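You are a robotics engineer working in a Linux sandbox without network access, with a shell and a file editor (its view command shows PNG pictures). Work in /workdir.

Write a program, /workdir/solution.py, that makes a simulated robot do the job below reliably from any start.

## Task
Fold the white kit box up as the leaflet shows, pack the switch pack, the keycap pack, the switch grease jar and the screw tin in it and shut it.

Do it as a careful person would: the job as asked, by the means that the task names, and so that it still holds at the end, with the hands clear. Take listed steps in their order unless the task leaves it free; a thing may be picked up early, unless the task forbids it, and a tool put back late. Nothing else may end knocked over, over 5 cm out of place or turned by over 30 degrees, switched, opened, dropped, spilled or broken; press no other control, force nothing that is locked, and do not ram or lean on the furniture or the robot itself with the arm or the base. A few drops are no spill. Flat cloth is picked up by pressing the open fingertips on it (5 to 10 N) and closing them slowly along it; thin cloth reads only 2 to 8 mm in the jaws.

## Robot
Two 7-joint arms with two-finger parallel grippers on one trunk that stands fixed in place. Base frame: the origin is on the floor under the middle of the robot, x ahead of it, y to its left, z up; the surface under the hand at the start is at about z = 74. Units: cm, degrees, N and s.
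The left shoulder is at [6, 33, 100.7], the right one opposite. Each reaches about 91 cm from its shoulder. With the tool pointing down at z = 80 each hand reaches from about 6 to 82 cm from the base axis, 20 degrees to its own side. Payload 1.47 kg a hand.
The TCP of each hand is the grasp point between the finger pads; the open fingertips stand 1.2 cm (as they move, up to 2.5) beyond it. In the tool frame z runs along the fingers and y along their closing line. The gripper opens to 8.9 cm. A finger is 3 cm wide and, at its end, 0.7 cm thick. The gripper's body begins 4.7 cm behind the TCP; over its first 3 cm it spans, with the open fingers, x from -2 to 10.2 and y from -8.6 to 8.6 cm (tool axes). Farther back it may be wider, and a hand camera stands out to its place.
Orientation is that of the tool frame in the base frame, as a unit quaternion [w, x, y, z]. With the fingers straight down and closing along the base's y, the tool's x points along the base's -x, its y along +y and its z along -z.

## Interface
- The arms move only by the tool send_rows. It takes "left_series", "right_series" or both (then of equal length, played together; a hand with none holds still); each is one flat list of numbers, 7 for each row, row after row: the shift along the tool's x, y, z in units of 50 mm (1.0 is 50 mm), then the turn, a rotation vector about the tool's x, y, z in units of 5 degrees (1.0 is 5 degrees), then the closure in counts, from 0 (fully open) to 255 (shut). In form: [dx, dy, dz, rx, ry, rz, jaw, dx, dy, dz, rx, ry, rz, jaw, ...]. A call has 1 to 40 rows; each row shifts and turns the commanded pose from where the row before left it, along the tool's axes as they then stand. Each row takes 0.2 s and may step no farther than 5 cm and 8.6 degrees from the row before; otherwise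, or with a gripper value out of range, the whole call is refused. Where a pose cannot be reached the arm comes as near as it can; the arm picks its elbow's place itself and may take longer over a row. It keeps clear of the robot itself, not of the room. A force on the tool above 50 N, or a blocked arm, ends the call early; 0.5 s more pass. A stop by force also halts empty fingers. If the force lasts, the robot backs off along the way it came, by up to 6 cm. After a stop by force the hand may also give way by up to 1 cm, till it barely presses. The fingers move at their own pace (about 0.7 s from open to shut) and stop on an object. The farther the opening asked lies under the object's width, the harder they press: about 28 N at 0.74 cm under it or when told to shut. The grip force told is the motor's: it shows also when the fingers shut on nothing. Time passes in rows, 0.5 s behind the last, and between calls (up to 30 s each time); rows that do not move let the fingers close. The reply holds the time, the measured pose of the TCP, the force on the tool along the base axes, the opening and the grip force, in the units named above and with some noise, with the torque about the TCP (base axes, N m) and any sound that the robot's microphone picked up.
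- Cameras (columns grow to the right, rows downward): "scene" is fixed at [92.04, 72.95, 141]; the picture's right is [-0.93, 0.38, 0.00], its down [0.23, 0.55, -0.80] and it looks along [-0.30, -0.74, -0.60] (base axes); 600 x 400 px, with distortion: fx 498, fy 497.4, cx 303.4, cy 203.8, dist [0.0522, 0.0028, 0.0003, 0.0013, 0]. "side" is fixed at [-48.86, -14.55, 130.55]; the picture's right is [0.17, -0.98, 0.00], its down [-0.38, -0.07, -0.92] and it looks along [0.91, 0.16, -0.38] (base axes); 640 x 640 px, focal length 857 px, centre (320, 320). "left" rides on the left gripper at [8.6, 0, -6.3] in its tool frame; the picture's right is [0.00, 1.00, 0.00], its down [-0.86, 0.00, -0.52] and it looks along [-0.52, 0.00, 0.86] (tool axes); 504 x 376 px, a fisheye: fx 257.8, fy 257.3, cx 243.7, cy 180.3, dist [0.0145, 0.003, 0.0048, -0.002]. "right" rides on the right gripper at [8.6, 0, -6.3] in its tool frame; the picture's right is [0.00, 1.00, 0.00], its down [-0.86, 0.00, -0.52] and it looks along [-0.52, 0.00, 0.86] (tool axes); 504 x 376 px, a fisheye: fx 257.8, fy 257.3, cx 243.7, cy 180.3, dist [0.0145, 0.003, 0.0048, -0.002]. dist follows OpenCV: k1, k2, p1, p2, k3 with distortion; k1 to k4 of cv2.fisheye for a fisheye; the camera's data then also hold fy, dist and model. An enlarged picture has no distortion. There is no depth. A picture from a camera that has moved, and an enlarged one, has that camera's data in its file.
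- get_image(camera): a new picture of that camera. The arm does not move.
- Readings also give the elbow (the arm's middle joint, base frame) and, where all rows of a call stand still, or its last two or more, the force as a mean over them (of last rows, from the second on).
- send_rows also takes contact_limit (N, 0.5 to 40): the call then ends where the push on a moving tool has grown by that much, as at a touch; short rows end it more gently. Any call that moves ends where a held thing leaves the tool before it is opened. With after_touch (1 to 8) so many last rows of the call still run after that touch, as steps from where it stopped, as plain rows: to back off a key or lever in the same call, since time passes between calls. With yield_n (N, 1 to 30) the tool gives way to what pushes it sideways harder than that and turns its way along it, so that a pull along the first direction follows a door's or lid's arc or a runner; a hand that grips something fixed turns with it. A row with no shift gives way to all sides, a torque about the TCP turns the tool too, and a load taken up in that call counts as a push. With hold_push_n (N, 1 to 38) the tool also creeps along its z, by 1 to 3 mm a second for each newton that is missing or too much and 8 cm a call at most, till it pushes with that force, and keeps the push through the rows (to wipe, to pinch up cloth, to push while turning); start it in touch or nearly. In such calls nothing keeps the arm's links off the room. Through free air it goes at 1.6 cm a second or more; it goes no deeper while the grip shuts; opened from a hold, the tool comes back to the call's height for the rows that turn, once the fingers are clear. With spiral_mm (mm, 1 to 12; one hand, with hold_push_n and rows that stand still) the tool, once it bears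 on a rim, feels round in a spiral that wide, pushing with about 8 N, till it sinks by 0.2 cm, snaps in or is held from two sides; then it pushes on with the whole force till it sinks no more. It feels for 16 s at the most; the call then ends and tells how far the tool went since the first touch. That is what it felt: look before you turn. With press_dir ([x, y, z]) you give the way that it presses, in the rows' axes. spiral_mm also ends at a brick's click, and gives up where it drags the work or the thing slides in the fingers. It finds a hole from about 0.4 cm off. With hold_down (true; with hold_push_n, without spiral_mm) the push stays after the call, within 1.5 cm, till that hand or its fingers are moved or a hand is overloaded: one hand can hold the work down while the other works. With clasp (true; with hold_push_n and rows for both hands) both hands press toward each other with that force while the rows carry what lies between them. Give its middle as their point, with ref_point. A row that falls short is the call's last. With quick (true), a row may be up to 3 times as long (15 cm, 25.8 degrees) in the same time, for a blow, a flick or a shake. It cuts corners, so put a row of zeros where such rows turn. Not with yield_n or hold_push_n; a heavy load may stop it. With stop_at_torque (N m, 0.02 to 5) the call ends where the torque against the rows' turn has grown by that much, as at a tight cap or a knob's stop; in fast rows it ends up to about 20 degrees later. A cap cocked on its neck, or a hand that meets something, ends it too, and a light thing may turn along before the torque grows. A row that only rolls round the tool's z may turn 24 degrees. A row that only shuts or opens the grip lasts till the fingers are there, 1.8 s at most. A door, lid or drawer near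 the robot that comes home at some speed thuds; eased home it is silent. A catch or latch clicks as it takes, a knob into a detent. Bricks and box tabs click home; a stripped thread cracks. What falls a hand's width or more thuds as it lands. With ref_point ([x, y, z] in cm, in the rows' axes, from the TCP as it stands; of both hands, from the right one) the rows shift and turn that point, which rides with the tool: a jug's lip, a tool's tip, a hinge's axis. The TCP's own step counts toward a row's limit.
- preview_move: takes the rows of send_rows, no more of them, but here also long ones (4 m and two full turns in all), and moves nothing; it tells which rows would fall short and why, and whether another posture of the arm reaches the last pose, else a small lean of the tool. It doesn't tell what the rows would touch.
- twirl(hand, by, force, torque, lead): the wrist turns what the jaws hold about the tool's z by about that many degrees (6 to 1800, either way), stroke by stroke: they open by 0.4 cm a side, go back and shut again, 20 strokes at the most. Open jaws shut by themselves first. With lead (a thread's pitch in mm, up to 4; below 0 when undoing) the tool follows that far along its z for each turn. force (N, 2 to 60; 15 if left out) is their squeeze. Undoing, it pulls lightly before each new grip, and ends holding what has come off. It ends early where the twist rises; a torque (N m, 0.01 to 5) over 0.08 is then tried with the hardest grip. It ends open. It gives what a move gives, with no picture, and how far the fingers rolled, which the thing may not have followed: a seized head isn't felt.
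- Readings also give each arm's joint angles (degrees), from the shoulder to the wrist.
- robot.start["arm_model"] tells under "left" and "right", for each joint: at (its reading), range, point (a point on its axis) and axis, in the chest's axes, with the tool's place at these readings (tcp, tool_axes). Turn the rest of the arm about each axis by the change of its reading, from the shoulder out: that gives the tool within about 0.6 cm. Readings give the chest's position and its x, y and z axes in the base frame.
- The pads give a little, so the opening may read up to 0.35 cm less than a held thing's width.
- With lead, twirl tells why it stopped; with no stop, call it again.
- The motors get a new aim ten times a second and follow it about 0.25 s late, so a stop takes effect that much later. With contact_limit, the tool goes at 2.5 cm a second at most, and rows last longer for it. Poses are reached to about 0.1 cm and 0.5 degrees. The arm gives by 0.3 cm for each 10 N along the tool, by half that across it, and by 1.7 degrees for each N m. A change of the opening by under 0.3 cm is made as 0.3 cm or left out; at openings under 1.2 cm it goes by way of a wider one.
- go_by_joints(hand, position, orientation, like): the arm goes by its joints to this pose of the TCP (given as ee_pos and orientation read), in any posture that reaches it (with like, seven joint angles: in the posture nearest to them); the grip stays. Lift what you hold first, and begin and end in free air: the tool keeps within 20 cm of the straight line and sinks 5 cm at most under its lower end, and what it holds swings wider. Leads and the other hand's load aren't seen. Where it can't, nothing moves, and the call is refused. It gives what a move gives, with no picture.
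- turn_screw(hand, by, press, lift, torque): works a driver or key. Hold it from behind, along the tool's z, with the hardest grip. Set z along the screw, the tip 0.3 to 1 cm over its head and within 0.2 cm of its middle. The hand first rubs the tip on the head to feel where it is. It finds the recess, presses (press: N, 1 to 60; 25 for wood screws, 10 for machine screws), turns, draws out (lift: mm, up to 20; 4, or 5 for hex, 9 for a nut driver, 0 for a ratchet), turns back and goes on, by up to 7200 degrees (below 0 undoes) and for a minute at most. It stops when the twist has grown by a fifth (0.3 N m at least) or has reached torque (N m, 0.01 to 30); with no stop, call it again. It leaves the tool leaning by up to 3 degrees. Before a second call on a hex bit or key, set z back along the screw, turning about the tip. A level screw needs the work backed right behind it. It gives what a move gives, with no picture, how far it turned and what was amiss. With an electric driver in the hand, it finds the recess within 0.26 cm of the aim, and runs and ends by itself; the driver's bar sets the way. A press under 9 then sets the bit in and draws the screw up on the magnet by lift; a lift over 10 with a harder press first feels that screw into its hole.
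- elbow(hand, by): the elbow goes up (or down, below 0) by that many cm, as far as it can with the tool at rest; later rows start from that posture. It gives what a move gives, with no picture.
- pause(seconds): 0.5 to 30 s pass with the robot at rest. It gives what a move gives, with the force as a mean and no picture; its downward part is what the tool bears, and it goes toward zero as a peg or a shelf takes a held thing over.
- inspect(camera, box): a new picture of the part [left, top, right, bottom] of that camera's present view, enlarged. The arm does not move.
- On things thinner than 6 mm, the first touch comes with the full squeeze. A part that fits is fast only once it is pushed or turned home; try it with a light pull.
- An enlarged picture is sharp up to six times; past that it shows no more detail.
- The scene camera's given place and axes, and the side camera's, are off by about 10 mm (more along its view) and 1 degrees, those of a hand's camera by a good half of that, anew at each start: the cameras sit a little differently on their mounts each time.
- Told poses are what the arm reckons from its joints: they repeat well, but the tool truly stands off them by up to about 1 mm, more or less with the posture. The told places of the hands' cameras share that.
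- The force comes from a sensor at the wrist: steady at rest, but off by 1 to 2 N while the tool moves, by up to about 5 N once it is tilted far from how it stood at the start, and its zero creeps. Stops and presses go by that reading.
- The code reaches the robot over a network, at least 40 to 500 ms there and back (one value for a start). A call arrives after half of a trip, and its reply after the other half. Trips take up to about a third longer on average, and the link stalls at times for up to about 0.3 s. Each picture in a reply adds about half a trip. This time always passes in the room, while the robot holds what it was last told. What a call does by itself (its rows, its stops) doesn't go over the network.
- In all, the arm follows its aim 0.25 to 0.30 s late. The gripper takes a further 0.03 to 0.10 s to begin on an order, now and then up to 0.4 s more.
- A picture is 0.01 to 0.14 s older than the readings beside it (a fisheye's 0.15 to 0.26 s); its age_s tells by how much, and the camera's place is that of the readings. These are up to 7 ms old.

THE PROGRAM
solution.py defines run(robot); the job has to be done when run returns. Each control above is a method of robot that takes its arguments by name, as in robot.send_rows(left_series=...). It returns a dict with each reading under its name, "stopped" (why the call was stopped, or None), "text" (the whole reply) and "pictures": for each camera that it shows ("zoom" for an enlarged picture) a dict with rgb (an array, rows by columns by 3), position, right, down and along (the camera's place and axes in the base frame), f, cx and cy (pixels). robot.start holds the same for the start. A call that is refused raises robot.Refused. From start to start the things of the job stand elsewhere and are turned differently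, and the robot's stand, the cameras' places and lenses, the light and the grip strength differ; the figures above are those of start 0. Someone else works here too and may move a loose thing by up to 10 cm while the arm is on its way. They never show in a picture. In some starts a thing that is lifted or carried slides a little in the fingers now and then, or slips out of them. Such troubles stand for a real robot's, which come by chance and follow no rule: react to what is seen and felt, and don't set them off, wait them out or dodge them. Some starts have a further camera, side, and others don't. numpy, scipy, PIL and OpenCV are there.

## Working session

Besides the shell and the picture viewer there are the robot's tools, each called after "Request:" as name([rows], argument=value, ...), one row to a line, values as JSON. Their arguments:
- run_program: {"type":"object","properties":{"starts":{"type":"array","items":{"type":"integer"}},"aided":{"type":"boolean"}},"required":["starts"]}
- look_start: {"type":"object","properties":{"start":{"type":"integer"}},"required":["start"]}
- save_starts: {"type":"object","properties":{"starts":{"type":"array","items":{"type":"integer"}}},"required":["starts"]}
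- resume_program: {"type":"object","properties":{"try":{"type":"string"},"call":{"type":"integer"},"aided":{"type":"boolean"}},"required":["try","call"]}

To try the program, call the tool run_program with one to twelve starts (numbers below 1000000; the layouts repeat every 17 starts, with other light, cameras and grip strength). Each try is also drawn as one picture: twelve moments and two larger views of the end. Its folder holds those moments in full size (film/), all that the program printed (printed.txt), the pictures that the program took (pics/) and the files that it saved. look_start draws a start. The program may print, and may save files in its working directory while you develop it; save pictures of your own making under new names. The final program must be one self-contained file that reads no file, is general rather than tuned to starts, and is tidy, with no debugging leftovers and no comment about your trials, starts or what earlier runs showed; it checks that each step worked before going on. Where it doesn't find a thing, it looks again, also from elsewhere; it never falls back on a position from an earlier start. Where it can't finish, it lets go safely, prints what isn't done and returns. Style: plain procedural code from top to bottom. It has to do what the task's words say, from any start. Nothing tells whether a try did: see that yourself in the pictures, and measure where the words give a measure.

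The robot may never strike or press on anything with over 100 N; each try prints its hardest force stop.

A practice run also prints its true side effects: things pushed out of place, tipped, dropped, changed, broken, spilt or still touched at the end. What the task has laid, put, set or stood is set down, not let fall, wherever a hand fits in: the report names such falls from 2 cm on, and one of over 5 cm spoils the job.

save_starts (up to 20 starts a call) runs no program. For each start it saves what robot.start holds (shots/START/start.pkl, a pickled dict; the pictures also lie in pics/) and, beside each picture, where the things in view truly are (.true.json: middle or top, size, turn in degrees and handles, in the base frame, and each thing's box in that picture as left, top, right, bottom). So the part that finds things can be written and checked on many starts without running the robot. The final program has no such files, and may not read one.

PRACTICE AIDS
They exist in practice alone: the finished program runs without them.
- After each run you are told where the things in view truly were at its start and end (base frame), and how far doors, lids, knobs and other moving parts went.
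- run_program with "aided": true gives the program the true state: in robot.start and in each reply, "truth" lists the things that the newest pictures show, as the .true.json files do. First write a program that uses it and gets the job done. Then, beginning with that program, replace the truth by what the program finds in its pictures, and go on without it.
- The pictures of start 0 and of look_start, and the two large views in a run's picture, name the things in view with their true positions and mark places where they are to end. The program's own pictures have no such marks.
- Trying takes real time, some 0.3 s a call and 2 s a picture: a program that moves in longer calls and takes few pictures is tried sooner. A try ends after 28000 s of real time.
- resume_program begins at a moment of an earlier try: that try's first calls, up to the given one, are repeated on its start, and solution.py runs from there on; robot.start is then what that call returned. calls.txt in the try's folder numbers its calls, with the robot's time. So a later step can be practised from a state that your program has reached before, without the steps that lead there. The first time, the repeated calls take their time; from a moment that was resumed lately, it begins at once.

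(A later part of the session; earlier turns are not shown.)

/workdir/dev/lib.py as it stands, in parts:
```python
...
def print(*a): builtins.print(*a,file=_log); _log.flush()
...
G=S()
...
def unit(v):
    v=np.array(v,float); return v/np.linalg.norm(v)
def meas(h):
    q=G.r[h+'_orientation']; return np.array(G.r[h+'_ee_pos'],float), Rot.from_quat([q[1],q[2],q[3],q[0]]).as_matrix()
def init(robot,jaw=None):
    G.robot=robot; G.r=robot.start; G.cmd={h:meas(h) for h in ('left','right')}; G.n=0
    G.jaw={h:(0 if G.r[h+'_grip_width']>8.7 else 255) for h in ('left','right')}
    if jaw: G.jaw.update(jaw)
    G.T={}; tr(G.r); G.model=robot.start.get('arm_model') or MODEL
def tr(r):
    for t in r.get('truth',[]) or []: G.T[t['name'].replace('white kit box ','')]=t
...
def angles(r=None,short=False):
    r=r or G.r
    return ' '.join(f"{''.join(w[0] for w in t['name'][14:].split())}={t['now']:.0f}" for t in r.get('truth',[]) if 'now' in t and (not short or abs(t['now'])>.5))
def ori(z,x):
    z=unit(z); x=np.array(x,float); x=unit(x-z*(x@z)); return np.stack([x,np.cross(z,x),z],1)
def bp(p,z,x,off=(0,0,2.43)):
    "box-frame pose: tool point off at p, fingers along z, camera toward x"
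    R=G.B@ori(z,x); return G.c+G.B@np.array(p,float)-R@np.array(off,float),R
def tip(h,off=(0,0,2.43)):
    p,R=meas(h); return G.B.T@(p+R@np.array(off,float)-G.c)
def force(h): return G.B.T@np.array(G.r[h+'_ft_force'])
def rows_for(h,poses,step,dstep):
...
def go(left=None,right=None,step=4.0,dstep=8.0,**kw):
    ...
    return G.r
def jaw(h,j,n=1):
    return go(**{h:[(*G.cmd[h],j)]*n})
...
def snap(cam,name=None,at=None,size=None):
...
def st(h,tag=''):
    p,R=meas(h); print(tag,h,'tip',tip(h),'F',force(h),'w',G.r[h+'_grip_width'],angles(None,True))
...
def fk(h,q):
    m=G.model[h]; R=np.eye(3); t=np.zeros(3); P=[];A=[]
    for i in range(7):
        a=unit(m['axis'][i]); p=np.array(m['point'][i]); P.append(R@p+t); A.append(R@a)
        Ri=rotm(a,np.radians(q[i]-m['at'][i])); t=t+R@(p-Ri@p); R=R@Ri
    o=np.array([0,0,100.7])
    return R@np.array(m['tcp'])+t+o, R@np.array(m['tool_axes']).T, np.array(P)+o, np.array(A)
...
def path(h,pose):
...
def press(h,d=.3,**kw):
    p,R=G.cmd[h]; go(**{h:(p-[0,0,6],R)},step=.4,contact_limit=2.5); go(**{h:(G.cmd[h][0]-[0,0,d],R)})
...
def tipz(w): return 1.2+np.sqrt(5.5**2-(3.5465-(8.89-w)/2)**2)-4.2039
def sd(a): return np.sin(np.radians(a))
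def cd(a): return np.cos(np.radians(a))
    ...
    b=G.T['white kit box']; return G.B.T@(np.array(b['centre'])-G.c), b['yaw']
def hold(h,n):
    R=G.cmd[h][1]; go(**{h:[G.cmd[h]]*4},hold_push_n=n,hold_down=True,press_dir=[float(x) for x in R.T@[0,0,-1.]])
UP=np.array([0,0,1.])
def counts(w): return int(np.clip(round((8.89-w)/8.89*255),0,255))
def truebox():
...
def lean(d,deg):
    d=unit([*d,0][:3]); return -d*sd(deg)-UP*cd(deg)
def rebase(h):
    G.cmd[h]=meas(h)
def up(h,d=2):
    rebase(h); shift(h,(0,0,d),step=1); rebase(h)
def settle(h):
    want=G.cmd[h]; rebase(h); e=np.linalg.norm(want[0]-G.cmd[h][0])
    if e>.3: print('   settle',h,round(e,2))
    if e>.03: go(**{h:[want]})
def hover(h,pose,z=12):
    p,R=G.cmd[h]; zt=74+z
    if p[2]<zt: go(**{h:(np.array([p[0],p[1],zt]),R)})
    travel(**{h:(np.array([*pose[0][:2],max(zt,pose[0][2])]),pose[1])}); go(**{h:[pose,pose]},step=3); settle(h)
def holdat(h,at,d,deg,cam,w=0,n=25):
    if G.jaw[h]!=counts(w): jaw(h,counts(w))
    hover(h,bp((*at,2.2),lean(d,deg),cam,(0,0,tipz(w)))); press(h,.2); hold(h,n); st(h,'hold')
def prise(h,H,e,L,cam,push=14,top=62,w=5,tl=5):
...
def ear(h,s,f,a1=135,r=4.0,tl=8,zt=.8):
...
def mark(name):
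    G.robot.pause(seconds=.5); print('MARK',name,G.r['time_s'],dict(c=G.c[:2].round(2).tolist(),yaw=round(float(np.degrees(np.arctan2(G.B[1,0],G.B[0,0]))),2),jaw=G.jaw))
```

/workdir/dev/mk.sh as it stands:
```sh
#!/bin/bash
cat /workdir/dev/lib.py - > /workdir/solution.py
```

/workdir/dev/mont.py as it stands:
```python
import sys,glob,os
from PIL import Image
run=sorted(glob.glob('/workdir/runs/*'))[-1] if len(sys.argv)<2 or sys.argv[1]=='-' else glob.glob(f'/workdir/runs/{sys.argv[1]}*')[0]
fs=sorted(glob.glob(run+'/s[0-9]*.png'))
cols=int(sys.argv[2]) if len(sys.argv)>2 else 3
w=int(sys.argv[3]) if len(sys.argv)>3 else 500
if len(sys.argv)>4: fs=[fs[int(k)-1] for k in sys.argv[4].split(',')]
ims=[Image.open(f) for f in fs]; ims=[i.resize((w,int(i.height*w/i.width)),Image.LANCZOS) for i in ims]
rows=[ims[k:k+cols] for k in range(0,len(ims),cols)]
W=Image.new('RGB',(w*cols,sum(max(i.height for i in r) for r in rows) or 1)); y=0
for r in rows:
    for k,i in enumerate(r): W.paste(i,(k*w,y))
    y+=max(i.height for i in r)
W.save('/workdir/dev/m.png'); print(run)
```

Request:
run_program(starts=[7], aided=true)

```text
start 7: the program ran to its end; ended at 184 s after 98 calls; force stops 0; side effects: none; picture: runs/015_start7/film.png
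truly, at the start (base frame, cm): white kit box middle [44.2, -10.4, 74.1], turned -136.0 degrees; switch pack middle [61.3, 1.4, 74.9], turned -37.0 degrees; white kit box inside top [44.3, -10.5, 74.3], turned -136.0 degrees; keycap pack middle [64.4, 8.9, 74.8], turned 129.0 degrees; switch grease jar middle [72.3, 13.4, 75.0], turned -65.0 degrees; screw tin middle [78.7, 18.2, 74.8], turned -49.0 degrees; white kit box right back ear middle [41.2, -25.3, 74.1], turned to 0.0 degrees (shut 90.0, open 0.0); white kit box back wall middle [50.2, -16.5, 74.1], turned to -0.0 degrees (shut 90.0, open 0.0); white kit box right side middle [35.2, -19.2, 74.1], turned to 0.0 degrees (shut 90.0, open 0.0); white kit box right lid wing middle [47.8, -30.5, 74.1], turned to 0.0 degrees (shut 90.0, open 0.0); white kit box lid middle [55.8, -22.3, 74.1], turned to -0.0 degrees (shut 90.0, open 0.0); white kit box front wall middle [38.2, -4.3, 74.1], turned to -0.0 degrees (shut 90.0, open 0.0); white kit box right front ear middle [29.1, -12.9, 74.1], turned to -0.0 degrees (shut 90.0, open 0.0); white kit box wall top middle [36.3, -2.3, 74.1], turned to -0.0 degrees (shut 90.0, open 0.0); white kit box left back ear middle [59.1, -7.7, 74.1], turned to 0.0 degrees (shut 90.0, open 0.0); white kit box left side middle [53.2, -1.6, 74.1], turned to 0.0 degrees (shut 90.0, open 0.0)
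truly, at the end (base frame, cm): white kit box middle [44.5, -10.6, 74.1], turned -136.0 degrees; switch pack middle [59.9, -0.4, 75.8], turned -37.0 degrees; white kit box inside top [44.6, -10.7, 74.3], turned -136.0 degrees; keycap pack middle [64.4, 8.9, 74.8], turned 129.0 degrees; switch grease jar middle [72.3, 13.4, 75.0], turned -65.0 degrees; screw tin middle [78.7, 18.2, 74.8], turned -49.0 degrees; white kit box right side middle [35.5, -19.3, 74.2], turned to 0.1 degrees (shut 90.0, open 0.0); white kit box left side middle [53.5, -1.8, 74.2], turned to 0.1 degrees (shut 90.0, open 0.0); white kit box right back ear middle [41.4, -25.4, 74.2], turned to 0.2 degrees (shut 90.0, open 0.0); white kit box left front ear middle [47.4, 4.4, 74.2], turned to 0.0 degrees (shut 90.0, open 0.0); white kit box right front ear middle [29.4, -13.0, 74.2], turned to 0.1 degrees (shut 90.0, open 0.0); white kit box left back ear middle [59.5, -8.0, 74.2], turned to 0.1 degrees (shut 90.0, open 0.0); white kit box front wall middle [38.5, -4.4, 74.2], turned to 0.0 degrees (shut 90.0, open 0.0); white kit box back wall middle [50.5, -16.7, 74.2], turned to 0.0 degrees (shut 90.0, open 0.0); white kit box right lid wing middle [48.0, -30.7, 74.2], turned to 0.0 degrees (shut 90.0, open 0.0); white kit box left lid wing middle [64.5, -14.7, 74.2], turned to 0.0 degrees (shut 90.0, open 0.0)
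truly, parts that move: white kit box right back ear turns from 90 (shut) to 0 (open) degrees: 0 at the start, 0 to 0.2 on the way, 0.2 at the end; white kit box back wall turns from 90 (shut) to 0 (open) degrees: -0 at the start, -0 to 0.1 on the way, 0 at the end; white kit box right side turns from 90 (shut) to 0 (open) degrees: 0 at the start, -0.1 to 0.1 on the way, 0.1 at the end; white kit box right lid wing turns from 90 (shut) to 0 (open) degrees: 0 at the start, 0 to 0 on the way, 0 at the end; white kit box lid turns from 90 (shut) to 0 (open) degrees: -0 at the start, -0.1 to -0 on the way, -0.1 at the end; white kit box front wall turns from 90 (shut) to 0 (open) degrees: -0 at the start, -0 to -0 on the way, 0 at the end; white kit box right front ear turns from 90 (shut) to 0 (open) degrees: -0 at the start, -0 to 0.1 on the way, 0.1 at the end; white kit box wall top turns from 90 (shut) to 0 (open) degrees: -0 at the start, -0 to -0 on the way, -0 at the end
```

```bash
cd /workdir; d=$(ls -d runs/* | tail -1); cat $d/log.txt; tail -3 $d/calls.txt; python3 dev/mont.py - 3 500
```

```text
box [44.2, -10.4, 74.1] -135.6 
hold left tip [-4.5   0.11  0.73] F [  1.48 -12.78  25.8 ] w 0.0 
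   in pad [14.21  0.02  0.3 ] F [ 6.29  0.42 10.2 ] 
   20 pad [13.81 -0.01  1.47] F [-0.14 -0.    0.3 ] 
   62 pad [12.    0.02  3.83] F [0.21 0.07 0.2 ] 
   off pad [16.18 -0.04  5.15] F [ 0.   -0.14  0.1 ] 
over right tip [7.39 0.04 2.35] F [ 0.15 -0.42  0.4 ] w 0.0 
back right tip [13.99 -0.04  6.67] F [-0.21 -0.36  0.1 ] w 0.0 
box [44.3, -10.5, 74.1] -135.8 
hold right tip [4.53 0.03 0.77] F [ 4.56 -2.62 24.6 ] w 0.0 
   in pad [-14.23   0.07   0.34] F [-2.19  0.04  3.4 ] 
   20 pad [-13.87  -0.02   1.4 ] F [ 0.35 -0.07 -0.2 ] 
   62 pad [-12.01   0.04   3.81] F [ 0.07  0.07 -0.1 ] 
   off pad [-16.11   0.02   5.1 ] F [ 0.07  0.07 -0.1 ] 
over left tip [-7.36  0.02  2.41] F [-0.2  -0.64  0.1 ] w 0.0 
back left tip [-13.89   0.06   6.53] F [ 0.28 -0.14 -0.1 ] w 0.0 
MARK sides 93.2 {'c': [44.3, -10.5], 'yaw': -135.8, 'jaw': {'left': 255, 'right': 255}}
ear45 left tip [-8.59 -9.75  0.79] F [-0.14 -0.28  0.1 ] w 0.0 
ear90 left tip [-6.1  -6.99  0.8 ] F [ 0.21 -0.07 -0.2 ] w 0.0 
ear135 left tip [-5.97 -4.07  0.79] F [ 0.36 -0.21 -0.1 ] w 0.0 
off left tip [-7.73 -8.68  8.77] F [ 0.21 -0.07 -0.3 ] w 0.0 
ear45 left tip [-8.65  9.81  0.78] F [ 0.   0.  -0.2] w 0.0 
ear90 left tip [-6.15  7.02  0.79] F [0.35 0.08 0.1 ] w 0.0 
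ear135 left tip [-5.99  4.1   0.77] F [ 0.14  0.14 -0.3 ] w 0.0 
off left tip [-7.79  8.64  8.75] F [ 0.36 -0.49 -0.5 ] w 0.0 
snap 1 ear rs=0 bw=0 fw=0 rbe=0 rfe=0 lbe=0 wt=-0 llw=-0 ls=0 iw=-0
box [44.4, -10.5, 74.1] -135.8 
hold left tip [-4.45  0.01  0.72] F [  1.84 -15.04  26.6 ] w 0.0 
ear45 right tip [ 8.62 -9.8   0.74] F [0.14 0.   0.2 ] w 0.0 
ear90 right tip [ 6.15 -6.99  0.78] F [-0.14 -0.28  0.1 ] w 0.0 
ear135 right tip [ 6.   -4.18  0.77] F [-0.35  0.07  0.  ] w 0.0 
off right tip [ 7.76 -8.57  8.72] F [-0.22  0.21 -0.1 ] w 0.0 
ear45 right tip [8.62 9.77 0.87] F [-0.28  0.14 -0.1 ] w 0.0 
ear90 right tip [6.08 6.98 0.82] F [-0.28  0.14  0.1 ] w 0.0 
ear135 right tip [5.99 4.12 0.84] F [-0.42 -0.01  0.2 ] w 0.0 
off right tip [7.78 8.69 8.83] F [-0.28 -0.15  0.  ] w 0.0 
box [44.5, -10.6, 74.1] -136.0 
snap 2 ears rs=0 ls=0 rbe=0 lfe=0 lbe=0 rfe=0 fw=0 bw=0 rlw=0 llw=0
snap 3 ears rs=0 ls=0 rbe=0 lfe=0 rfe=0 lbe=0 fw=0 bw=0 rlw=0 llw=0
MARK ears 181.7 {'c': [44.5, -10.6], 'yaw': -136.0, 'jaw': {'left': 255, 'right': 255}}
96 181.8 s inspect
97 182.2 s inspect
98 183.7 s pause
/workdir/runs/015_start7
```

```bash
cd /workdir; head -24 runs/015_start7/calls.txt | tr '\n' ';'; dev/mk.sh <<'E'
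def run(robot):
    init(robot); truebox()
    holdat('left',(-4.5,0),(-1,0),20,(-1,0,0),n=36)
    h='right'; H=np.array([10.15,0,0]); e=np.array([1,0,0.]); L=4.85; cam=(0,-1,0)
    first=True
    for w,tl,ro,d in ((5,5,0,.05),(5,5,0,.25),(8,3,0,.05),(5,10,0,.05),(5,20,0,.05),(5,5,10,.05),(5,5,25,.05),(5,5,40,.05),(5,15,25,.05),(5,5,0,.05)):
        z=unit(lean(e,tl)+np.array([0,-1,0])*np.tan(np.radians(ro))); R=ori(z,cam)
        xs=1.5*np.sign(-R[2,0]) if ro else 0
        off=(xs,w/2*np.sign(R[:,1]@e),tipz(w))
        P=lambda r,k: bp(H+e*r+UP*k,z,cam,off)
        jaw(h,counts(w),3)
        if first: hover(h,P(L+.8,1)); first=False
        else: go(right=[P(L+.8,1.5),P(L+.8,1),P(L+.8,1)]); settle(h)
        go(**{h:P(L+.8,-.8)},step=.3,contact_limit=3); h0=tip(h,off)[2]
        print('trial',w,tl,ro,d,'touch',tip(h,off),force(h),'w',G.r[h+'_grip_width'],G.r['stopped'])
        go(right=[P(L+.8,h0-d)]*2); out=[f'z{tip(h,off)[2]:.2f} Fz{force(h)[2]:.1f}']
        for k in (0,.25,.5,.75,1.0,1.25):
            go(right=[P(L-k,h0-d)]*2,step=.3); t=tip(h,off); f=force(h); out.append(f'{t[0]:.2f},{t[2]:.2f}:{f[0]:.0f},{f[2]:.0f}')
            if t[2]>h0+.15: break
        print('   ',' | '.join(out))
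        go(right=[P(L+.8,h0+.3),P(L+.8,1.5)],step=.7); rebase(h)
E
```

```text
1 0.1 s get_image;2 1.3 s pause;3 2.8 s send_rows;4 10.5 s send_rows;5 12.0 s send_rows;6 12.9 s send_rows;7 14.7 s send_rows;8 15.5 s send_rows;9 17.0 s send_rows;10 18.3 s send_rows;11 21.4 s send_rows;12 22.9 s send_rows;13 23.8 s send_rows;14 25.6 s send_rows;15 27.9 s send_rows;16 29.8 s send_rows;17 33.3 s send_rows;18 34.5 s send_rows;19 36.7 s send_rows;20 43.4 s send_rows;21 46.5 s send_rows;22 47.5 s send_rows;23 49.8 s send_rows;24 50.0 s get_image;
```

Request:
run_program(starts=[7], aided=true)

```text
start 7: the program ran to its end; ended at 174 s after 128 calls; force stops 3, the hardest at 59 N; side effects: parts box is still touched; picture: runs/016_start7/film.png
truly, at the start (base frame, cm): white kit box middle [44.2, -10.4, 74.1], turned -136.0 degrees; switch pack middle [61.3, 1.4, 74.9], turned -37.0 degrees; white kit box inside top [44.3, -10.5, 74.3], turned -136.0 degrees; keycap pack middle [64.4, 8.9, 74.8], turned 129.0 degrees; switch grease jar middle [72.3, 13.4, 75.0], turned -65.0 degrees; screw tin middle [78.7, 18.2, 74.8], turned -49.0 degrees; white kit box right back ear middle [41.2, -25.3, 74.1], turned to 0.0 degrees (shut 90.0, open 0.0); white kit box back wall middle [50.2, -16.5, 74.1], turned to -0.0 degrees (shut 90.0, open 0.0); white kit box right side middle [35.2, -19.2, 74.1], turned to 0.0 degrees (shut 90.0, open 0.0); white kit box right lid wing middle [47.8, -30.5, 74.1], turned to 0.0 degrees (shut 90.0, open 0.0); white kit box lid middle [55.8, -22.3, 74.1], turned to -0.0 degrees (shut 90.0, open 0.0); white kit box front wall middle [38.2, -4.3, 74.1], turned to -0.0 degrees (shut 90.0, open 0.0); white kit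 box right front ear middle [29.1, -12.9, 74.1], turned to -0.0 degrees (shut 90.0, open 0.0); white kit box wall top middle [36.3, -2.3, 74.1], turned to -0.0 degrees (shut 90.0, open 0.0); white kit box left back ear middle [59.1, -7.7, 74.1], turned to 0.0 degrees (shut 90.0, open 0.0); white kit box left side middle [53.2, -1.6, 74.1], turned to 0.0 degrees (shut 90.0, open 0.0)
truly, at the end (base frame, cm): white kit box middle [45.5, -10.0, 74.1], turned -137.0 degrees; switch pack middle [61.3, 1.4, 74.9], turned -37.0 degrees; white kit box inside top [45.6, -10.1, 74.3], turned -137.0 degrees; keycap pack middle [64.4, 8.9, 74.8], turned 129.0 degrees; switch grease jar middle [72.3, 13.4, 75.0], turned -65.0 degrees; screw tin middle [78.7, 18.2, 74.8], turned -49.0 degrees; white kit box right side middle [36.4, -18.6, 74.2], turned to 0.0 degrees (shut 90.0, open 0.0); white kit box left side middle [54.6, -1.3, 74.2], turned to 0.1 degrees (shut 90.0, open 0.0); white kit box right front ear middle [30.4, -12.3, 74.2], turned to 0.1 degrees (shut 90.0, open 0.0); white kit box right back ear middle [42.2, -24.8, 74.2], turned to 0.1 degrees (shut 90.0, open 0.0); white kit box back wall middle [51.4, -16.2, 74.2], turned to 0.0 degrees (shut 90.0, open 0.0); white kit box front wall middle [39.6, -3.8, 74.2], turned to 0.0 degrees (shut 90.0, open 0.0); white kit box left back ear middle [60.4, -7.5, 74.2], turned to 0.1 degrees (shut 90.0, open 0.0); white kit box left front ear middle [48.6, 5.0, 74.2], turned to 0.0 degrees (shut 90.0, open 0.0); white kit box wall top middle [37.7, -1.8, 74.2], turned to -0.0 degrees (shut 90.0, open 0.0); white kit box inner wall middle [35.8, 0.2, 74.1], turned to -0.0 degrees (shut 90.0, open 0.0)
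truly, parts that move: white kit box right back ear turns from 90 (shut) to 0 (open) degrees: 0 at the start, 0 to 0.1 on the way, 0.1 at the end; white kit box back wall turns from 90 (shut) to 0 (open) degrees: -0 at the start, -0 to 0.2 on the way, 0 at the end; white kit box right side turns from 90 (shut) to 0 (open) degrees: 0 at the start, 0 to 1.3 on the way, 0 at the end; white kit box right lid wing turns from 90 (shut) to 0 (open) degrees: 0 at the start, 0 to 0 on the way, 0 at the end; white kit box lid turns from 90 (shut) to 0 (open) degrees: -0 at the start, -0 to -0 on the way, -0 at the end; white kit box front wall turns from 90 (shut) to 0 (open) degrees: -0 at the start, -0 to -0 on the way, 0 at the end; white kit box right front ear turns from 90 (shut) to 0 (open) degrees: -0 at the start, -0 to 0.1 on the way, 0.1 at the end; white kit box wall top turns from 90 (shut) to 0 (open) degrees: -0 at the start, -0 to -0 on the way, -0 at the end
```

```bash
cd /workdir; d=$(ls -d runs/* | tail -1); cat $d/log.txt
```

```text
box [44.2, -10.4, 74.1] -135.6 
hold left tip [-4.55  0.09  0.73] F [  2.26 -19.56  37.  ] w 0.0 
trial 5 5 0 0.05 touch [15.72  0.02  0.11] [-0.21 -0.07  0.4 ] w 5.0 stopped in row 5 (right hand): the force on the tool changed by as much as was asked; the commanded pose now lies on the row's line, as far along as the tool got
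    z0.10 Fz1.6 | 14.99,0.08:0,2 | 14.96,0.05:5,6 | 14.79,0.05:7,5 | 14.73,0.04:10,8 | 14.69,0.03:13,12 | 14.61,0.02:17,12
trial 5 5 0 0.25 touch [15.82 -0.02  0.08] [-0.28 -0.14  0.3 ] w 5.04 stopped in row 5 (right hand): the force on the tool changed by as much as was asked; the commanded pose now lies on the row's line, as far along as the tool got
    z0.05 Fz9.8 | 15.57,-0.00:13,16 | 15.44,0.00:15,17 | 15.18,-0.00:16,20 | 15.02,-0.01:17,20 | 14.55,0.01:14,18 | 14.51,-0.00:18,20
   >> ['stopped in row 3 (right hand): the held thing left the tool; the commanded pose is now the measured one']
trial 8 3 0 0.05 touch [15.75 -0.07  0.07] [-0.28 -0.    0.1 ] w 8.0 stopped in row 5 (right hand): the force on the tool changed by as much as was asked; the commanded pose now lies on the row's line, as far along as the tool got
    z0.05 Fz2.2 | 15.03,0.04:1,4 | 14.74,0.07:1,1 | 14.67,0.03:5,3 | 14.63,0.01:8,4 | 14.58,-0.02:11,4 | 14.54,-0.05:14,8
   >> ['stopped in row 3 (right hand): the held thing left the tool; the commanded pose is now the measured one']
   >> ['stopped in row 2 (right hand): the held thing left the tool; the commanded pose is now the measured one']
trial 5 10 0 0.05 touch [15.83 -0.05  0.13] [ 0.01 -0.99  1.5 ] w 5.0 stopped in row 6 (right hand): the force on the tool changed by as much as was asked; the commanded pose now lies on the row's line, as far along as the tool got
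   >> ['stopped in row 2 (right hand): the force on the tool passed its limit at 54 N (the readings are from after the stop); the commande']
   >> ['stopped in row 6 (right hand): the force on the tool passed its limit at 59 N (the readings are from after the stop); the commande']
   >> ['stopped in row 5 (right hand): the force on the tool passed its limit at 58 N (the readings are from after the stop); the commande']
    z0.12 Fz3.6 | 15.58,0.05:15,20 | 15.49,0.04:20,24 | 15.42,0.02:24,30 | 15.48,0.06:2,8 | 14.83,0.07:1,6 | 14.45,0.12:4,11
trial 5 20 0 0.05 touch [15.64  0.01  0.22] [-0.71  0.13  1.3 ] w 4.96 stopped in row 5 (right hand): the force on the tool changed by as much as was asked; the commanded pose now lies on the row's line, as far along as the tool got
    z0.20 Fz1.5 | 14.89,0.18:-1,1 | 14.90,0.12:7,12 | 15.04,-0.08:19,24 | 14.14,0.17:-0,2 | 14.02,0.12:3,6 | 13.79,0.11:2,5
trial 5 5 10 0.05 touch [15.8  -0.    0.08] [0.21 0.36 1.5 ] w 5.0 stopped in row 5 (right hand): the force on the tool changed by as much as was asked; the commanded pose now lies on the row's line, as far along as the tool got
    z0.08 Fz1.1 | 15.08,0.06:2,4 | 15.03,0.04:6,8 | 14.94,0.02:11,12 | 14.24,0.07:2,3 | 14.17,0.04:6,7 | 13.83,0.09:-0,0
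trial 5 5 25 0.05 touch [15.85  0.03  0.07] [0.56 0.15 1.4 ] w 5.0 stopped in row 5 (right hand): the force on the tool changed by as much as was asked; the commanded pose now lies on the row's line, as far along as the tool got
    z0.07 Fz1.1 | 15.02,0.08:0,1 | 14.98,0.06:4,4 | 14.57,0.07:2,2 | 14.48,0.04:5,5 | 14.00,0.07:1,1 | 13.95,0.05:4,4
trial 5 5 40 0.05 touch [15.77 -0.06  0.07] [-0.07 -0.5   0.6 ] w 4.96 stopped in row 5 (right hand): the force on the tool changed by as much as was asked; the commanded pose now lies on the row's line, as far along as the tool got
    z0.07 Fz0.4 | 15.05,0.09:1,0 | 14.77,0.08:0,1 | 14.70,0.03:3,4 | 14.31,0.07:2,3 | 14.01,0.06:1,2 | 13.78,0.07:2,2
trial 5 15 25 0.05 touch [15.88  0.13  0.15] [1.27 0.44 3.3 ] w 5.0 stopped in row 5 (right hand): the force on the tool changed by as much as was asked; the commanded pose now lies on the row's line, as far along as the tool got
    z0.16 Fz3.2 | 15.54,0.11:15,17 | 14.77,0.18:2,4 | 14.71,0.16:5,6 | 14.25,0.14:1,4 | 14.21,0.15:5,6 | 13.71,0.16:-0,2
trial 5 5 0 0.05 touch [15.74 -0.03  0.12] [-0.    0.14  0.8 ] w 5.0 stopped in row 5 (right hand): the force on the tool changed by as much as was asked; the commanded pose now lies on the row's line, as far along as the tool got
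    z0.12 Fz0.5 | 15.11,0.08:3,4 | 14.67,0.10:0,2 | 14.44,0.09:0,1 | 14.22,0.09:-0,0 | 13.99,0.10:-0,0 | 13.69,0.11:0,0
```

```bash
cd /workdir; dev/mk.sh <<'E'
def run(robot):
    init(robot); truebox(); D=[]
    def rec(h):
        p,R=meas(h); D.append(dict(h=h,q=G.r[h+'_joint angles'],p=p.tolist(),R=R.tolist(),cp=G.cmd[h][0].tolist(),cR=G.cmd[h][1].tolist(),F=G.r[h+'_ft_force'],T=G.r[h+'_torque']))
        json.dump(D,open('cal.json','w'))
    for h,at,z,cam in (('left',(-4.5,0),lean((-1,0),20),(-1,0,0)),('left',(-13,-3),lean((-1,0),5),(0,-1,0)),('right',(13,0),lean((1,0),5),(0,-1,0)),('right',(0,19),lean((0,1),20),(1,0,0))):
        jaw(h,255); hover(h,bp((*at,1.5),z,cam))
        go(**{h:bp((*at,0),z,cam)},step=.3,contact_limit=3); p0,R=G.cmd[h]
        go(**{h:[(p0+[0,0,.3],R)]*3}); rebase(h); rec(h); R=G.cmd[h][1]
        sh=np.array([6,33 if h=='left' else -33,0])-p0; sh[2]=0; sh=unit(sh); sx=np.cross(UP,sh)
        for a,b,c in ((.2,.1,0),(.6,.3,0),(.6,.5,0),(.6,.2,0),(.6,.3,.25),(.6,.3,-.25),(.9,.5,0)):
            go(**{h:[(p0-UP*a+sh*b+sx*c,R)]*3}); rec(h); print(h,a,b,c,G.r[h+'_ft_force'],G.r[h+'_torque'],meas(h)[0]-G.cmd[h][0])
        go(**{h:(p0+UP*10,R)},step=2); rebase(h)
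        if h=='left' and at[0]==-13: go(left=bp((-14,-5,20),z,cam))
E
```

```text
(no output)
```

Request:
run_program(starts=[7], aided=true)

```text
start 7: the program ran to its end; ended at 96 s after 60 calls; force stops 0; side effects: none; picture: runs/017_start7/film.png
truly, at the start (base frame, cm): white kit box middle [44.2, -10.4, 74.1], turned -136.0 degrees; switch pack middle [61.3, 1.4, 74.9], turned -37.0 degrees; white kit box inside top [44.3, -10.5, 74.3], turned -136.0 degrees; keycap pack middle [64.4, 8.9, 74.8], turned 129.0 degrees; switch grease jar middle [72.3, 13.4, 75.0], turned -65.0 degrees; screw tin middle [78.7, 18.2, 74.8], turned -49.0 degrees; white kit box right back ear middle [41.2, -25.3, 74.1], turned to 0.0 degrees (shut 90.0, open 0.0); white kit box back wall middle [50.2, -16.5, 74.1], turned to -0.0 degrees (shut 90.0, open 0.0); white kit box right side middle [35.2, -19.2, 74.1], turned to 0.0 degrees (shut 90.0, open 0.0); white kit box right lid wing middle [47.8, -30.5, 74.1], turned to 0.0 degrees (shut 90.0, open 0.0); white kit box lid middle [55.8, -22.3, 74.1], turned to -0.0 degrees (shut 90.0, open 0.0); white kit box front wall middle [38.2, -4.3, 74.1], turned to -0.0 degrees (shut 90.0, open 0.0); white kit box right front ear middle [29.1, -12.9, 74.1], turned to -0.0 degrees (shut 90.0, open 0.0); white kit box wall top middle [36.3, -2.3, 74.1], turned to -0.0 degrees (shut 90.0, open 0.0); white kit box left back ear middle [59.1, -7.7, 74.1], turned to 0.0 degrees (shut 90.0, open 0.0); white kit box left side middle [53.2, -1.6, 74.1], turned to 0.0 degrees (shut 90.0, open 0.0)
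truly, at the end (base frame, cm): white kit box middle [44.2, -10.4, 74.2], turned -136.0 degrees; switch pack middle [61.3, 1.4, 74.9], turned -37.0 degrees; white kit box inside top [44.3, -10.5, 74.3], turned -136.0 degrees; keycap pack middle [64.4, 8.9, 74.8], turned 129.0 degrees; switch grease jar middle [72.3, 13.4, 75.0], turned -65.0 degrees; screw tin middle [78.7, 18.2, 74.8], turned -49.0 degrees; white kit box lid middle [55.8, -22.3, 74.2], turned to 0.0 degrees (shut 90.0, open 0.0); white kit box lid flap middle [61.1, -27.7, 74.2], turned to 0.1 degrees (shut 90.0, open 0.0); white kit box back wall middle [50.2, -16.5, 74.2], turned to -0.0 degrees (shut 90.0, open 0.0); white kit box right lid wing middle [47.8, -30.5, 74.2], turned to 0.0 degrees (shut 90.0, open 0.0); white kit box left lid wing middle [64.2, -14.5, 74.2], turned to 0.0 degrees (shut 90.0, open 0.0); white kit box right back ear middle [41.2, -25.3, 74.2], turned to 0.2 degrees (shut 90.0, open 0.0); white kit box left back ear middle [59.1, -7.7, 74.2], turned to 0.0 degrees (shut 90.0, open 0.0); white kit box left front ear middle [47.0, 4.6, 74.2], turned to 0.1 degrees (shut 90.0, open 0.0); white kit box left side middle [53.2, -1.6, 74.2], turned to 0.0 degrees (shut 90.0, open 0.0); white kit box front wall middle [38.2, -4.3, 74.2], turned to 0.0 degrees (shut 90.0, open 0.0)
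truly, parts that move: white kit box right back ear turns from 90 (shut) to 0 (open) degrees: 0 at the start, 0 to 0.2 on the way, 0.2 at the end; white kit box back wall turns from 90 (shut) to 0 (open) degrees: -0 at the start, -0 to -0 on the way, -0 at the end; white kit box right side turns from 90 (shut) to 0 (open) degrees: 0 at the start, -0.1 to 0 on the way, 0 at the end; white kit box right lid wing turns from 90 (shut) to 0 (open) degrees: 0 at the start, 0 to 0 on the way, 0 at the end; white kit box lid turns from 90 (shut) to 0 (open) degrees: -0 at the start, -0 to -0 on the way, 0 at the end; white kit box front wall turns from 90 (shut) to 0 (open) degrees: -0 at the start, -0 to -0 on the way, 0 at the end; white kit box right front ear turns from 90 (shut) to 0 (open) degrees: -0 at the start, -0 to 0.2 on the way, 0.2 at the end; white kit box wall top turns from 90 (shut) to 0 (open) degrees: -0 at the start, -0 to -0 on the way, -0 at the end
```

```bash
cd /workdir; d=$(ls -d runs/* | tail -1); cat $d/log.txt; cat > dev/fitc.py <<'E'
import json,sys,numpy as np,os
os.chdir('/tmp'); sys.path.insert(0,'/workdir/dev')
import lib,builtins
from scipy.spatial.transform import Rotation as Rot
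from scipy.optimize import nnls
lib.G.model=lib.MODEL
D=json.load(open(sys.argv[1])); A=[];b=[]
for i,d in enumerate(D):
    if i%8==0: F0=np.r_[d['F'],d['T']]; continue
    p,R,P,Ax=lib.fk(d['h'],d['q']); J=np.vstack([np.cross(Ax,p-P).T/100,Ax.T])
    W=np.r_[d['F'],d['T']]-F0; tau=J.T@W
    e=np.r_[(np.array(d['p'])-d['cp'])/100,Rot.from_matrix(np.array(d['R'])@np.array(d['cR']).T).as_rotvec()]
    w=np.array([100,100,100,15,15,15.]); A.append((J*tau)*w[:,None]); b.append(e*w)
A=np.vstack(A); b=np.concatenate(b); x,r=nnls(A,b)
np.set_printoptions(precision=2,suppress=True,linewidth=200)
builtins.print('K',1/np.maximum(x,1e-6),'rms',r/np.sqrt(len(b)))
builtins.print(np.c_[b.reshape(-1,6),(A@x-b).reshape(-1,6)][1::3])
E
python3 dev/fitc.py /workdir/$d/cal.json
```

```text
box [44.2, -10.4, 74.1] -135.6 
left 0.2 0.1 0 [-1.7, 1.3, 4.3] [0.0, -0.04, 0.04] [-0.01 -0.04  0.19]
left 0.6 0.3 0 [-1.1, 1.0, 8.5] [-0.01, -0.05, 0.04] [ 0.12 -0.17  0.57]
left 0.6 0.5 0 [2.7, -2.1, 6.8] [-0.12, -0.12, 0.0] [ 0.25 -0.29  0.58]
left 0.6 0.2 0 [-2.5, 1.6, 10.1] [0.05, -0.02, 0.03] [ 0.06 -0.1   0.57]
left 0.6 0.3 0.25 [0.2, 2.6, 8.9] [0.05, -0.09, 0.03] [0.29 0.01 0.57]
left 0.6 0.3 -0.25 [-2.5, -0.5, 9.2] [-0.06, -0.04, 0.04] [-0.04 -0.34  0.57]
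left 0.9 0.5 0 [0.0, -0.5, 12.2] [-0.03, -0.1, 0.02] [ 0.25 -0.29  0.86]
left 0.2 0.1 0 [-1.6, 0.9, 4.2] [0.01, 0.01, 0.0] [ 0.07 -0.02  0.15]
left 0.6 0.3 0 [1.1, -1.2, 6.5] [-0.03, -0.04, 0.02] [ 0.23 -0.13  0.54]
left 0.6 0.5 0 [2.1, -1.7, 7.6] [0.0, -0.08, 0.01] [ 0.38 -0.23  0.54]
left 0.6 0.2 0 [-1.6, 1.3, 9.6] [0.03, 0.02, -0.02] [ 0.14 -0.07  0.53]
left 0.6 0.3 0.25 [1.0, 2.3, 7.7] [0.09, -0.03, -0.02] [0.37 0.06 0.53]
left 0.6 0.3 -0.25 [-0.6, -2.6, 7.2] [-0.03, 0.04, 0.04] [ 0.08 -0.32  0.53]
left 0.9 0.5 0 [0.7, -0.7, 11.4] [0.04, 0.03, -0.03] [ 0.38 -0.23  0.82]
right 0.2 0.1 0 [-1.2, -0.3, 4.3] [-0.04, 0.06, 0.0] [ 0.06 -0.06  0.16]
right 0.6 0.3 0 [-2.9, -2.0, 15.6] [-0.1, 0.11, 0.01] [0.24 0.02 0.52]
right 0.6 0.5 0 [-0.7, -0.9, 14.7] [-0.05, 0.06, 0.03] [0.41 0.09 0.53]
right 0.6 0.2 0 [-5.7, -3.8, 19.3] [-0.11, 0.21, 0.02] [ 0.16 -0.01  0.52]
right 0.6 0.3 0.25 [-5.8, 3.9, 16.1] [0.03, 0.17, -0.04] [0.15 0.24 0.52]
right 0.6 0.3 -0.25 [-0.9, -9.1, 18.5] [-0.19, 0.1, 0.07] [ 0.36 -0.19  0.52]
right 0.9 0.5 0 [-6.6, -3.1, 27.6] [-0.04, 0.19, -0.09] [0.43 0.11 0.81]
right 0.2 0.1 0 [-1.6, 0.1, 3.9] [0.02, 0.01, 0.01] [0.02 0.01 0.17]
right 0.6 0.3 0 [-0.9, 0.5, 9.5] [0.03, 0.02, 0.01] [0.24 0.02 0.53]
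right 0.6 0.5 0 [3.2, 1.4, 7.0] [0.05, -0.09, -0.01] [0.42 0.05 0.55]
right 0.6 0.2 0 [-2.8, 0.7, 11.0] [0.04, 0.08, 0.0] [0.14 0.   0.52]
right 0.6 0.3 0.25 [-1.1, 2.9, 9.1] [0.09, 0.03, -0.01] [0.2  0.25 0.53]
right 0.6 0.3 -0.25 [0.0, -1.8, 8.3] [0.0, 0.01, 0.05] [ 0.28 -0.22  0.54]
right 0.9 0.5 0 [1.0, 1.1, 12.5] [0.05, 0.02, -0.01] [0.43 0.05 0.82]
K [    986.27     553.45     547.83     947.61 1000000.       348.9       40.4 ] rms 0.08806105502340894
[[ 0.12 -0.17  0.57 -0.04 -0.05  0.01  0.1  -0.02 -0.02 -0.07 -0.05 -0.  ]
 [ 0.29  0.01  0.57 -0.03 -0.08  0.04  0.1  -0.05  0.   -0.08 -0.06  0.02]
 [ 0.07 -0.02  0.15  0.03 -0.01 -0.03  0.    0.01  0.01 -0.06 -0.01  0.04]
 [ 0.14 -0.07  0.53 -0.02 -0.06 -0.03  0.13 -0.01 -0.07 -0.08 -0.04  0.05]
 [ 0.38 -0.23  0.82 -0.06 -0.14 -0.05  0.05  0.03 -0.14 -0.1  -0.04  0.07]
 [ 0.41  0.09  0.53  0.06 -0.09 -0.03 -0.08  0.13 -0.23  0.06 -0.05  0.03]
 [ 0.36 -0.19  0.52 -0.05 -0.04 -0.06 -0.05  0.17 -0.31  0.14 -0.05 -0.02]
 [ 0.24  0.02  0.53  0.05 -0.05  0.02  0.02  0.08 -0.04  0.01 -0.09 -0.01]
 [ 0.2   0.25  0.53  0.09 -0.04  0.05  0.    0.05 -0.06  0.   -0.07  0.  ]]
```

```bash
cd /workdir; cat > dev/fitc.py <<'E'
import json,sys,numpy as np,os
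os.chdir('/tmp'); sys.path.insert(0,'/workdir/dev')
import lib,builtins
from scipy.spatial.transform import Rotation as Rot
from scipy.optimize import nnls
pr=builtins.print
lib.G.model=lib.MODEL
np.set_printoptions(precision=2,suppress=True,linewidth=200)
D=json.load(open(sys.argv[1]))
for mode in ('joint','joint+cart','onek+cart'):
  A=[];b=[]
  for i,d in enumerate(D):
    p,R,P,Ax=lib.fk(d['h'],d['q']); J=np.vstack([np.cross(Ax,p-P).T/100,Ax.T])
    if i%8==0:
        F0=np.r_[d['F'],d['T']]
        if mode=='joint': pr(d['h'],d['q'],p-d['p'],F0)
        continue
    W=np.r_[d['F'],d['T']]-F0; tau=J.T@W
    e=np.r_[(np.array(d['p'])-d['cp'])/100,Rot.from_matrix(np.array(d['R'])@np.array(d['cR']).T).as_rotvec()]
    M=J*tau
    if mode.startswith('onek'): M=M.sum(1,keepdims=True)
    if 'cart' in mode: M=np.c_[M,np.r_[W[:3],0,0,0]]
    w=np.array([100,100,100,3,3,3.]); A.append(M*w[:,None]); b.append(e*w)
  A=np.vstack(A); b=np.concatenate(b); x,r=nnls(A,b)
  pr(mode,'K',1/np.maximum(x,1e-6),'rms',r/np.sqrt(len(b)/2))
  pr(np.c_[b.reshape(-1,6)[:,:3],(A@x-b).reshape(-1,6)[:,:3]][[1,6,8,13,15,16,20,22,27]])
E
python3 dev/fitc.py /workdir/runs/017_start7/cal.json
```

```text
left [54.0, 39.5, -20.5, 97.2, 40.7, 55.8, 55.5] [-0.03  0.04 -0.08] [ 0.    0.    0.1   0.01 -0.01  0.  ]
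left [67.8, 40.5, -39.3, 104.1, 39.0, 50.7, 142.7] [-0.01 -0.01 -0.01] [-0.1  -0.4   0.3   0.07 -0.01 -0.01]
right [58.4, -6.0, -36.3, 164.2, -6.2, 16.0, -106.9] [0.01 0.01 0.02] [ 0.1   0.5   0.   -0.06  0.02  0.  ]
right [32.9, 42.0, -35.8, 98.4, 41.1, 67.7, 113.7] [-0.03 -0.02 -0.02] [ 0.2  -0.1  -0.1   0.01  0.04  0.01]
joint K [    966.33     515.82     549.53    1035.03 1000000.       273.98      40.21] rms 0.11091847683537547
[[ 0.12 -0.17  0.57  0.1  -0.03  0.  ]
 [ 0.25 -0.29  0.86  0.14 -0.07  0.07]
 [ 0.23 -0.13  0.54  0.07 -0.01 -0.09]
 [ 0.38 -0.23  0.82  0.06  0.03 -0.11]
 [ 0.24  0.02  0.52 -0.01  0.15 -0.28]
 [ 0.41  0.09  0.53 -0.07  0.14 -0.22]
 [ 0.43  0.11  0.81 -0.07  0.2  -0.4 ]
 [ 0.24  0.02  0.53  0.02  0.09 -0.02]
 [ 0.43  0.05  0.82  0.02  0.08 -0.07]]
joint+cart K [   2543.74    1128.85     586.11     568.92 1000000.      1488.01      64.85    5136.14] rms 0.05362812592307023
[[ 0.12 -0.17  0.57  0.07  0.02 -0.04]
 [ 0.25 -0.29  0.86  0.1  -0.04  0.01]
 [ 0.23 -0.13  0.54  0.05 -0.03 -0.08]
 [ 0.38 -0.23  0.82  0.03  0.03 -0.08]
 [ 0.24  0.02  0.52 -0.05  0.06 -0.02]
 [ 0.41  0.09  0.53 -0.07  0.06  0.02]
 [ 0.43  0.11  0.81 -0.17  0.05  0.04]
 [ 0.24  0.02  0.53  0.    0.05 -0.01]
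 [ 0.43  0.05  0.82  0.02  0.06 -0.06]]
onek+cart K [ 797.74 5744.58] rms 0.062147374565807295
[[ 0.12 -0.17  0.57  0.05  0.01 -0.  ]
 [ 0.25 -0.29  0.86  0.06 -0.05  0.05]
 [ 0.23 -0.13  0.54  0.01 -0.04 -0.09]
 [ 0.38 -0.23  0.82 -0.03  0.02 -0.09]
 [ 0.24  0.02  0.52 -0.08  0.06 -0.06]
 [ 0.41  0.09  0.53 -0.12  0.06 -0.03]
 [ 0.43  0.11  0.81 -0.21  0.06 -0.01]
 [ 0.24  0.02  0.53 -0.02  0.1   0.01]
 [ 0.43  0.05  0.82 -0.02  0.12 -0.04]]
```

```bash
cd /workdir; python3 - <<'E'
s=open('dev/lib.py').read()
# resumable go
a=s.index("def go("); b=s.index("def jaw(")
s=s[:a]+'''def go(left=None,right=None,step=4.0,dstep=8.0,carry=False,**kw):
    P={h:rows_for(h,v if isinstance(v,list) else [v],step,dstep) for h,v in (('left',left),('right',right)) if v is not None}
    n=max(len(v) for v in P.values())
    for v in P.values(): v+= [v[-1]]*(n-len(v))
    a=0
    while a<n:
        args={}; P0={}
        for h,v in P.items():
            p,R=G.cmd[h]; s=[]; P0[h]=[(p,R,0)]+v[a:a+40]
            for p2,R2,j in v[a:a+40]:
                s+=[*(R.T@(p2-p)/5),*(np.degrees(Rot.from_matrix(R.T@R2).as_rotvec())/5),j]; p,R=p2,R2; G.jaw[h]=j
            G.cmd[h]=(p,R); args[h+'_series']=[float(x) for x in s]
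        G.r=G.robot.send_rows(**args,**kw); tr(G.r); why=G.r['stopped'] or ''
        extra=[l for l in G.r['text'].split('\\n') if not l.startswith(('time_s','left_','right_','chest','left joints','right joints','stops so far'))]
        extra=[e for e in extra if 'as much as was asked' not in e]
        if extra: print('   >>',[e[:130] for e in extra])
        if why or 'hold_push_n' in kw or 'yield_n' in kw:
            for h in P:
                G.cmd[h]=meas(h)
                if 'on the row' in why:
                    m=G.cmd[h][0]; best=None
                    for (p1,R1,_),(p2,R2,_) in zip(P0[h],P0[h][1:]):
                        d=p2-p1; t=np.clip((m-p1)@d/(d@d+1e-9),0,1); e=np.linalg.norm(p1+t*d-m)
                        if best is None or e<best[0]: best=(e,p1+t*d,R1@Rot.from_rotvec(t*Rot.from_matrix(R1.T@R2).as_rotvec()).as_matrix())
                    G.cmd[h]=best[1:]
        if 'left the tool' in why and not carry:
            a+=int(why.split('row ')[1].split()[0])-1
            h=list(P)[0]; rest=rows_for(h,[P[h][a]],step,dstep); P[h][a:a+1]=rest; n=len(P[h]); continue
        if why: break
        a+=40
    return G.r
'''+s[b:]
a=s.index("def hold(h,n)"); b=s.index("UP=np")
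s=s[:a]+'''def give(h):
    p,R,P,A=fk(h,G.r[h+'_joint angles']); J=np.cross(A,p-P).T
    return J@J.T/80000+.0175*np.eye(3)
def hold(h,n):
    d=-unit(give(h)@UP); R=G.cmd[h][1]
    go(**{h:[G.cmd[h]]*5},hold_push_n=float(n*-d[2]),hold_down=True,press_dir=[float(x) for x in R.T@d])
'''+s[b:]
s=s.replace("press(h,.2); hold(h,n)","press(h,.1); hold(h,n)")
s+='''def crease(h,H,e,L,cam,top,push=8,Fn=3.3,w=3.5,tl=7.5,roll=(0,0,0),back=75,split=True):
    H=np.array([*H,0.]); e=np.array([*e,0.]); z=unit(lean(e,tl)-np.array(roll)); R=ori(z,cam)
    off=(-1.5*np.sign(R[2,0]) if any(roll) else 0,w/2*np.sign(R[:,1]@e),tipz(w))
    def P(r,k,F=0):
        p,R=bp(H+e*r+UP*k,z,cam,off); return (p-C@G.B@(e*F) if F else p),R
    def s(tag): print('  ',tag,'pad',tip(h,off),'F',force(h),angles(None,True))
    if G.jaw[h]!=counts(w): jaw(h,counts(w))
    hover(h,P(L+.7,.9)); C=give(h)
    go(**{h:P(L+.7,-.7)},step=.25,contact_limit=3); h0=tip(h,off)[2]; s('table'); rebase(h)
    go(**{h:[P(L+.7,h0+.03),P(L-.6,h0+.03)]},step=.15,contact_limit=3); s('edge'); rebase(h)
    H=H+e*((tip(h,off)-H)@e-L)
    def arc(a): return P((L-.08)*cd(a)+.1*sd(a),h0-.05+L*sd(a),push if a<30 else max(push*(70-a)/40,Fn/sd(a)))
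    def over(a):
        r=L*sd(60)-.15-.3*min(1,(a-90)/25); p,R=P(r*cd(a)+.15*sd(a),.15+r*sd(a)-.15*cd(a)); n=e*sd(a)-UP*cd(a)
        return p-C@G.B@(n*Fn*1.3),R
    go(**{h:[arc(0)]*2},step=.2); s('in')
    go(**{h:[arc(a) for a in range(4,41,4)]},step=.5); s(40)
    if force(h)@e<2: print('FAILED'); go(**{h:P(L+1,L+2)}); return False
    go(**{h:[arc(a) for a in range(45,61,5)]+[over(a) for a in np.arange(90,top,5)]+[over(top)]*2},step=.6); s(top)
    go(**{h:[over(a) for a in np.arange(top,90,-10)]+[P(L*cd(back)+1,L*sd(60)),P(L*cd(back)+1,L+2)]},step=1.5); s('off')
    return True
'''
open('dev/lib.py','w').write(s)
E
dev/mk.sh <<'E'
def run(robot):
    init(robot); truebox()
    holdat('left',(-4.5,0),(-1,0),20,(-1,0,0))
    crease('right',(10.15,0),(1,0),4.85,(0,-1,0),140); st('left')
    up('left'); go(left=bp((-14,0,18),lean((-1,0),20),(-1,0,0))); truebox()
    holdat('right',(4.5,0),(1,0),20,(1,0,0))
    crease('left',(-10.15,0),(-1,0),4.85,(0,-1,0),140); st('right')
    mark('sides'); jaw('left',255)
    ear('left',-1,-1); ear('left',-1,1); snap('scene','ear',(0,0,3),40)
    go(left=bp((-14,0,14),lean((-1,0),20),(-1,0,0)))
    up('right'); go(right=bp((14,0,14),lean((1,0),20),(1,0,0))); truebox()
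    holdat('left',(-4.5,0),(-1,0),20,(-1,0,0))
    ear('right',1,-1); ear('right',1,1)
    go(right=bp((14,0,14),lean((1,0),20),(1,0,0)))
    up('left'); go(left=bp((-14,0,14),lean((-1,0),20),(-1,0,0))); truebox()
    snap('scene','ears',(0,0,3),40); snap('side','ears',(0,0,3),40)
    mark('ears')
E
```

```text
(no output)
```

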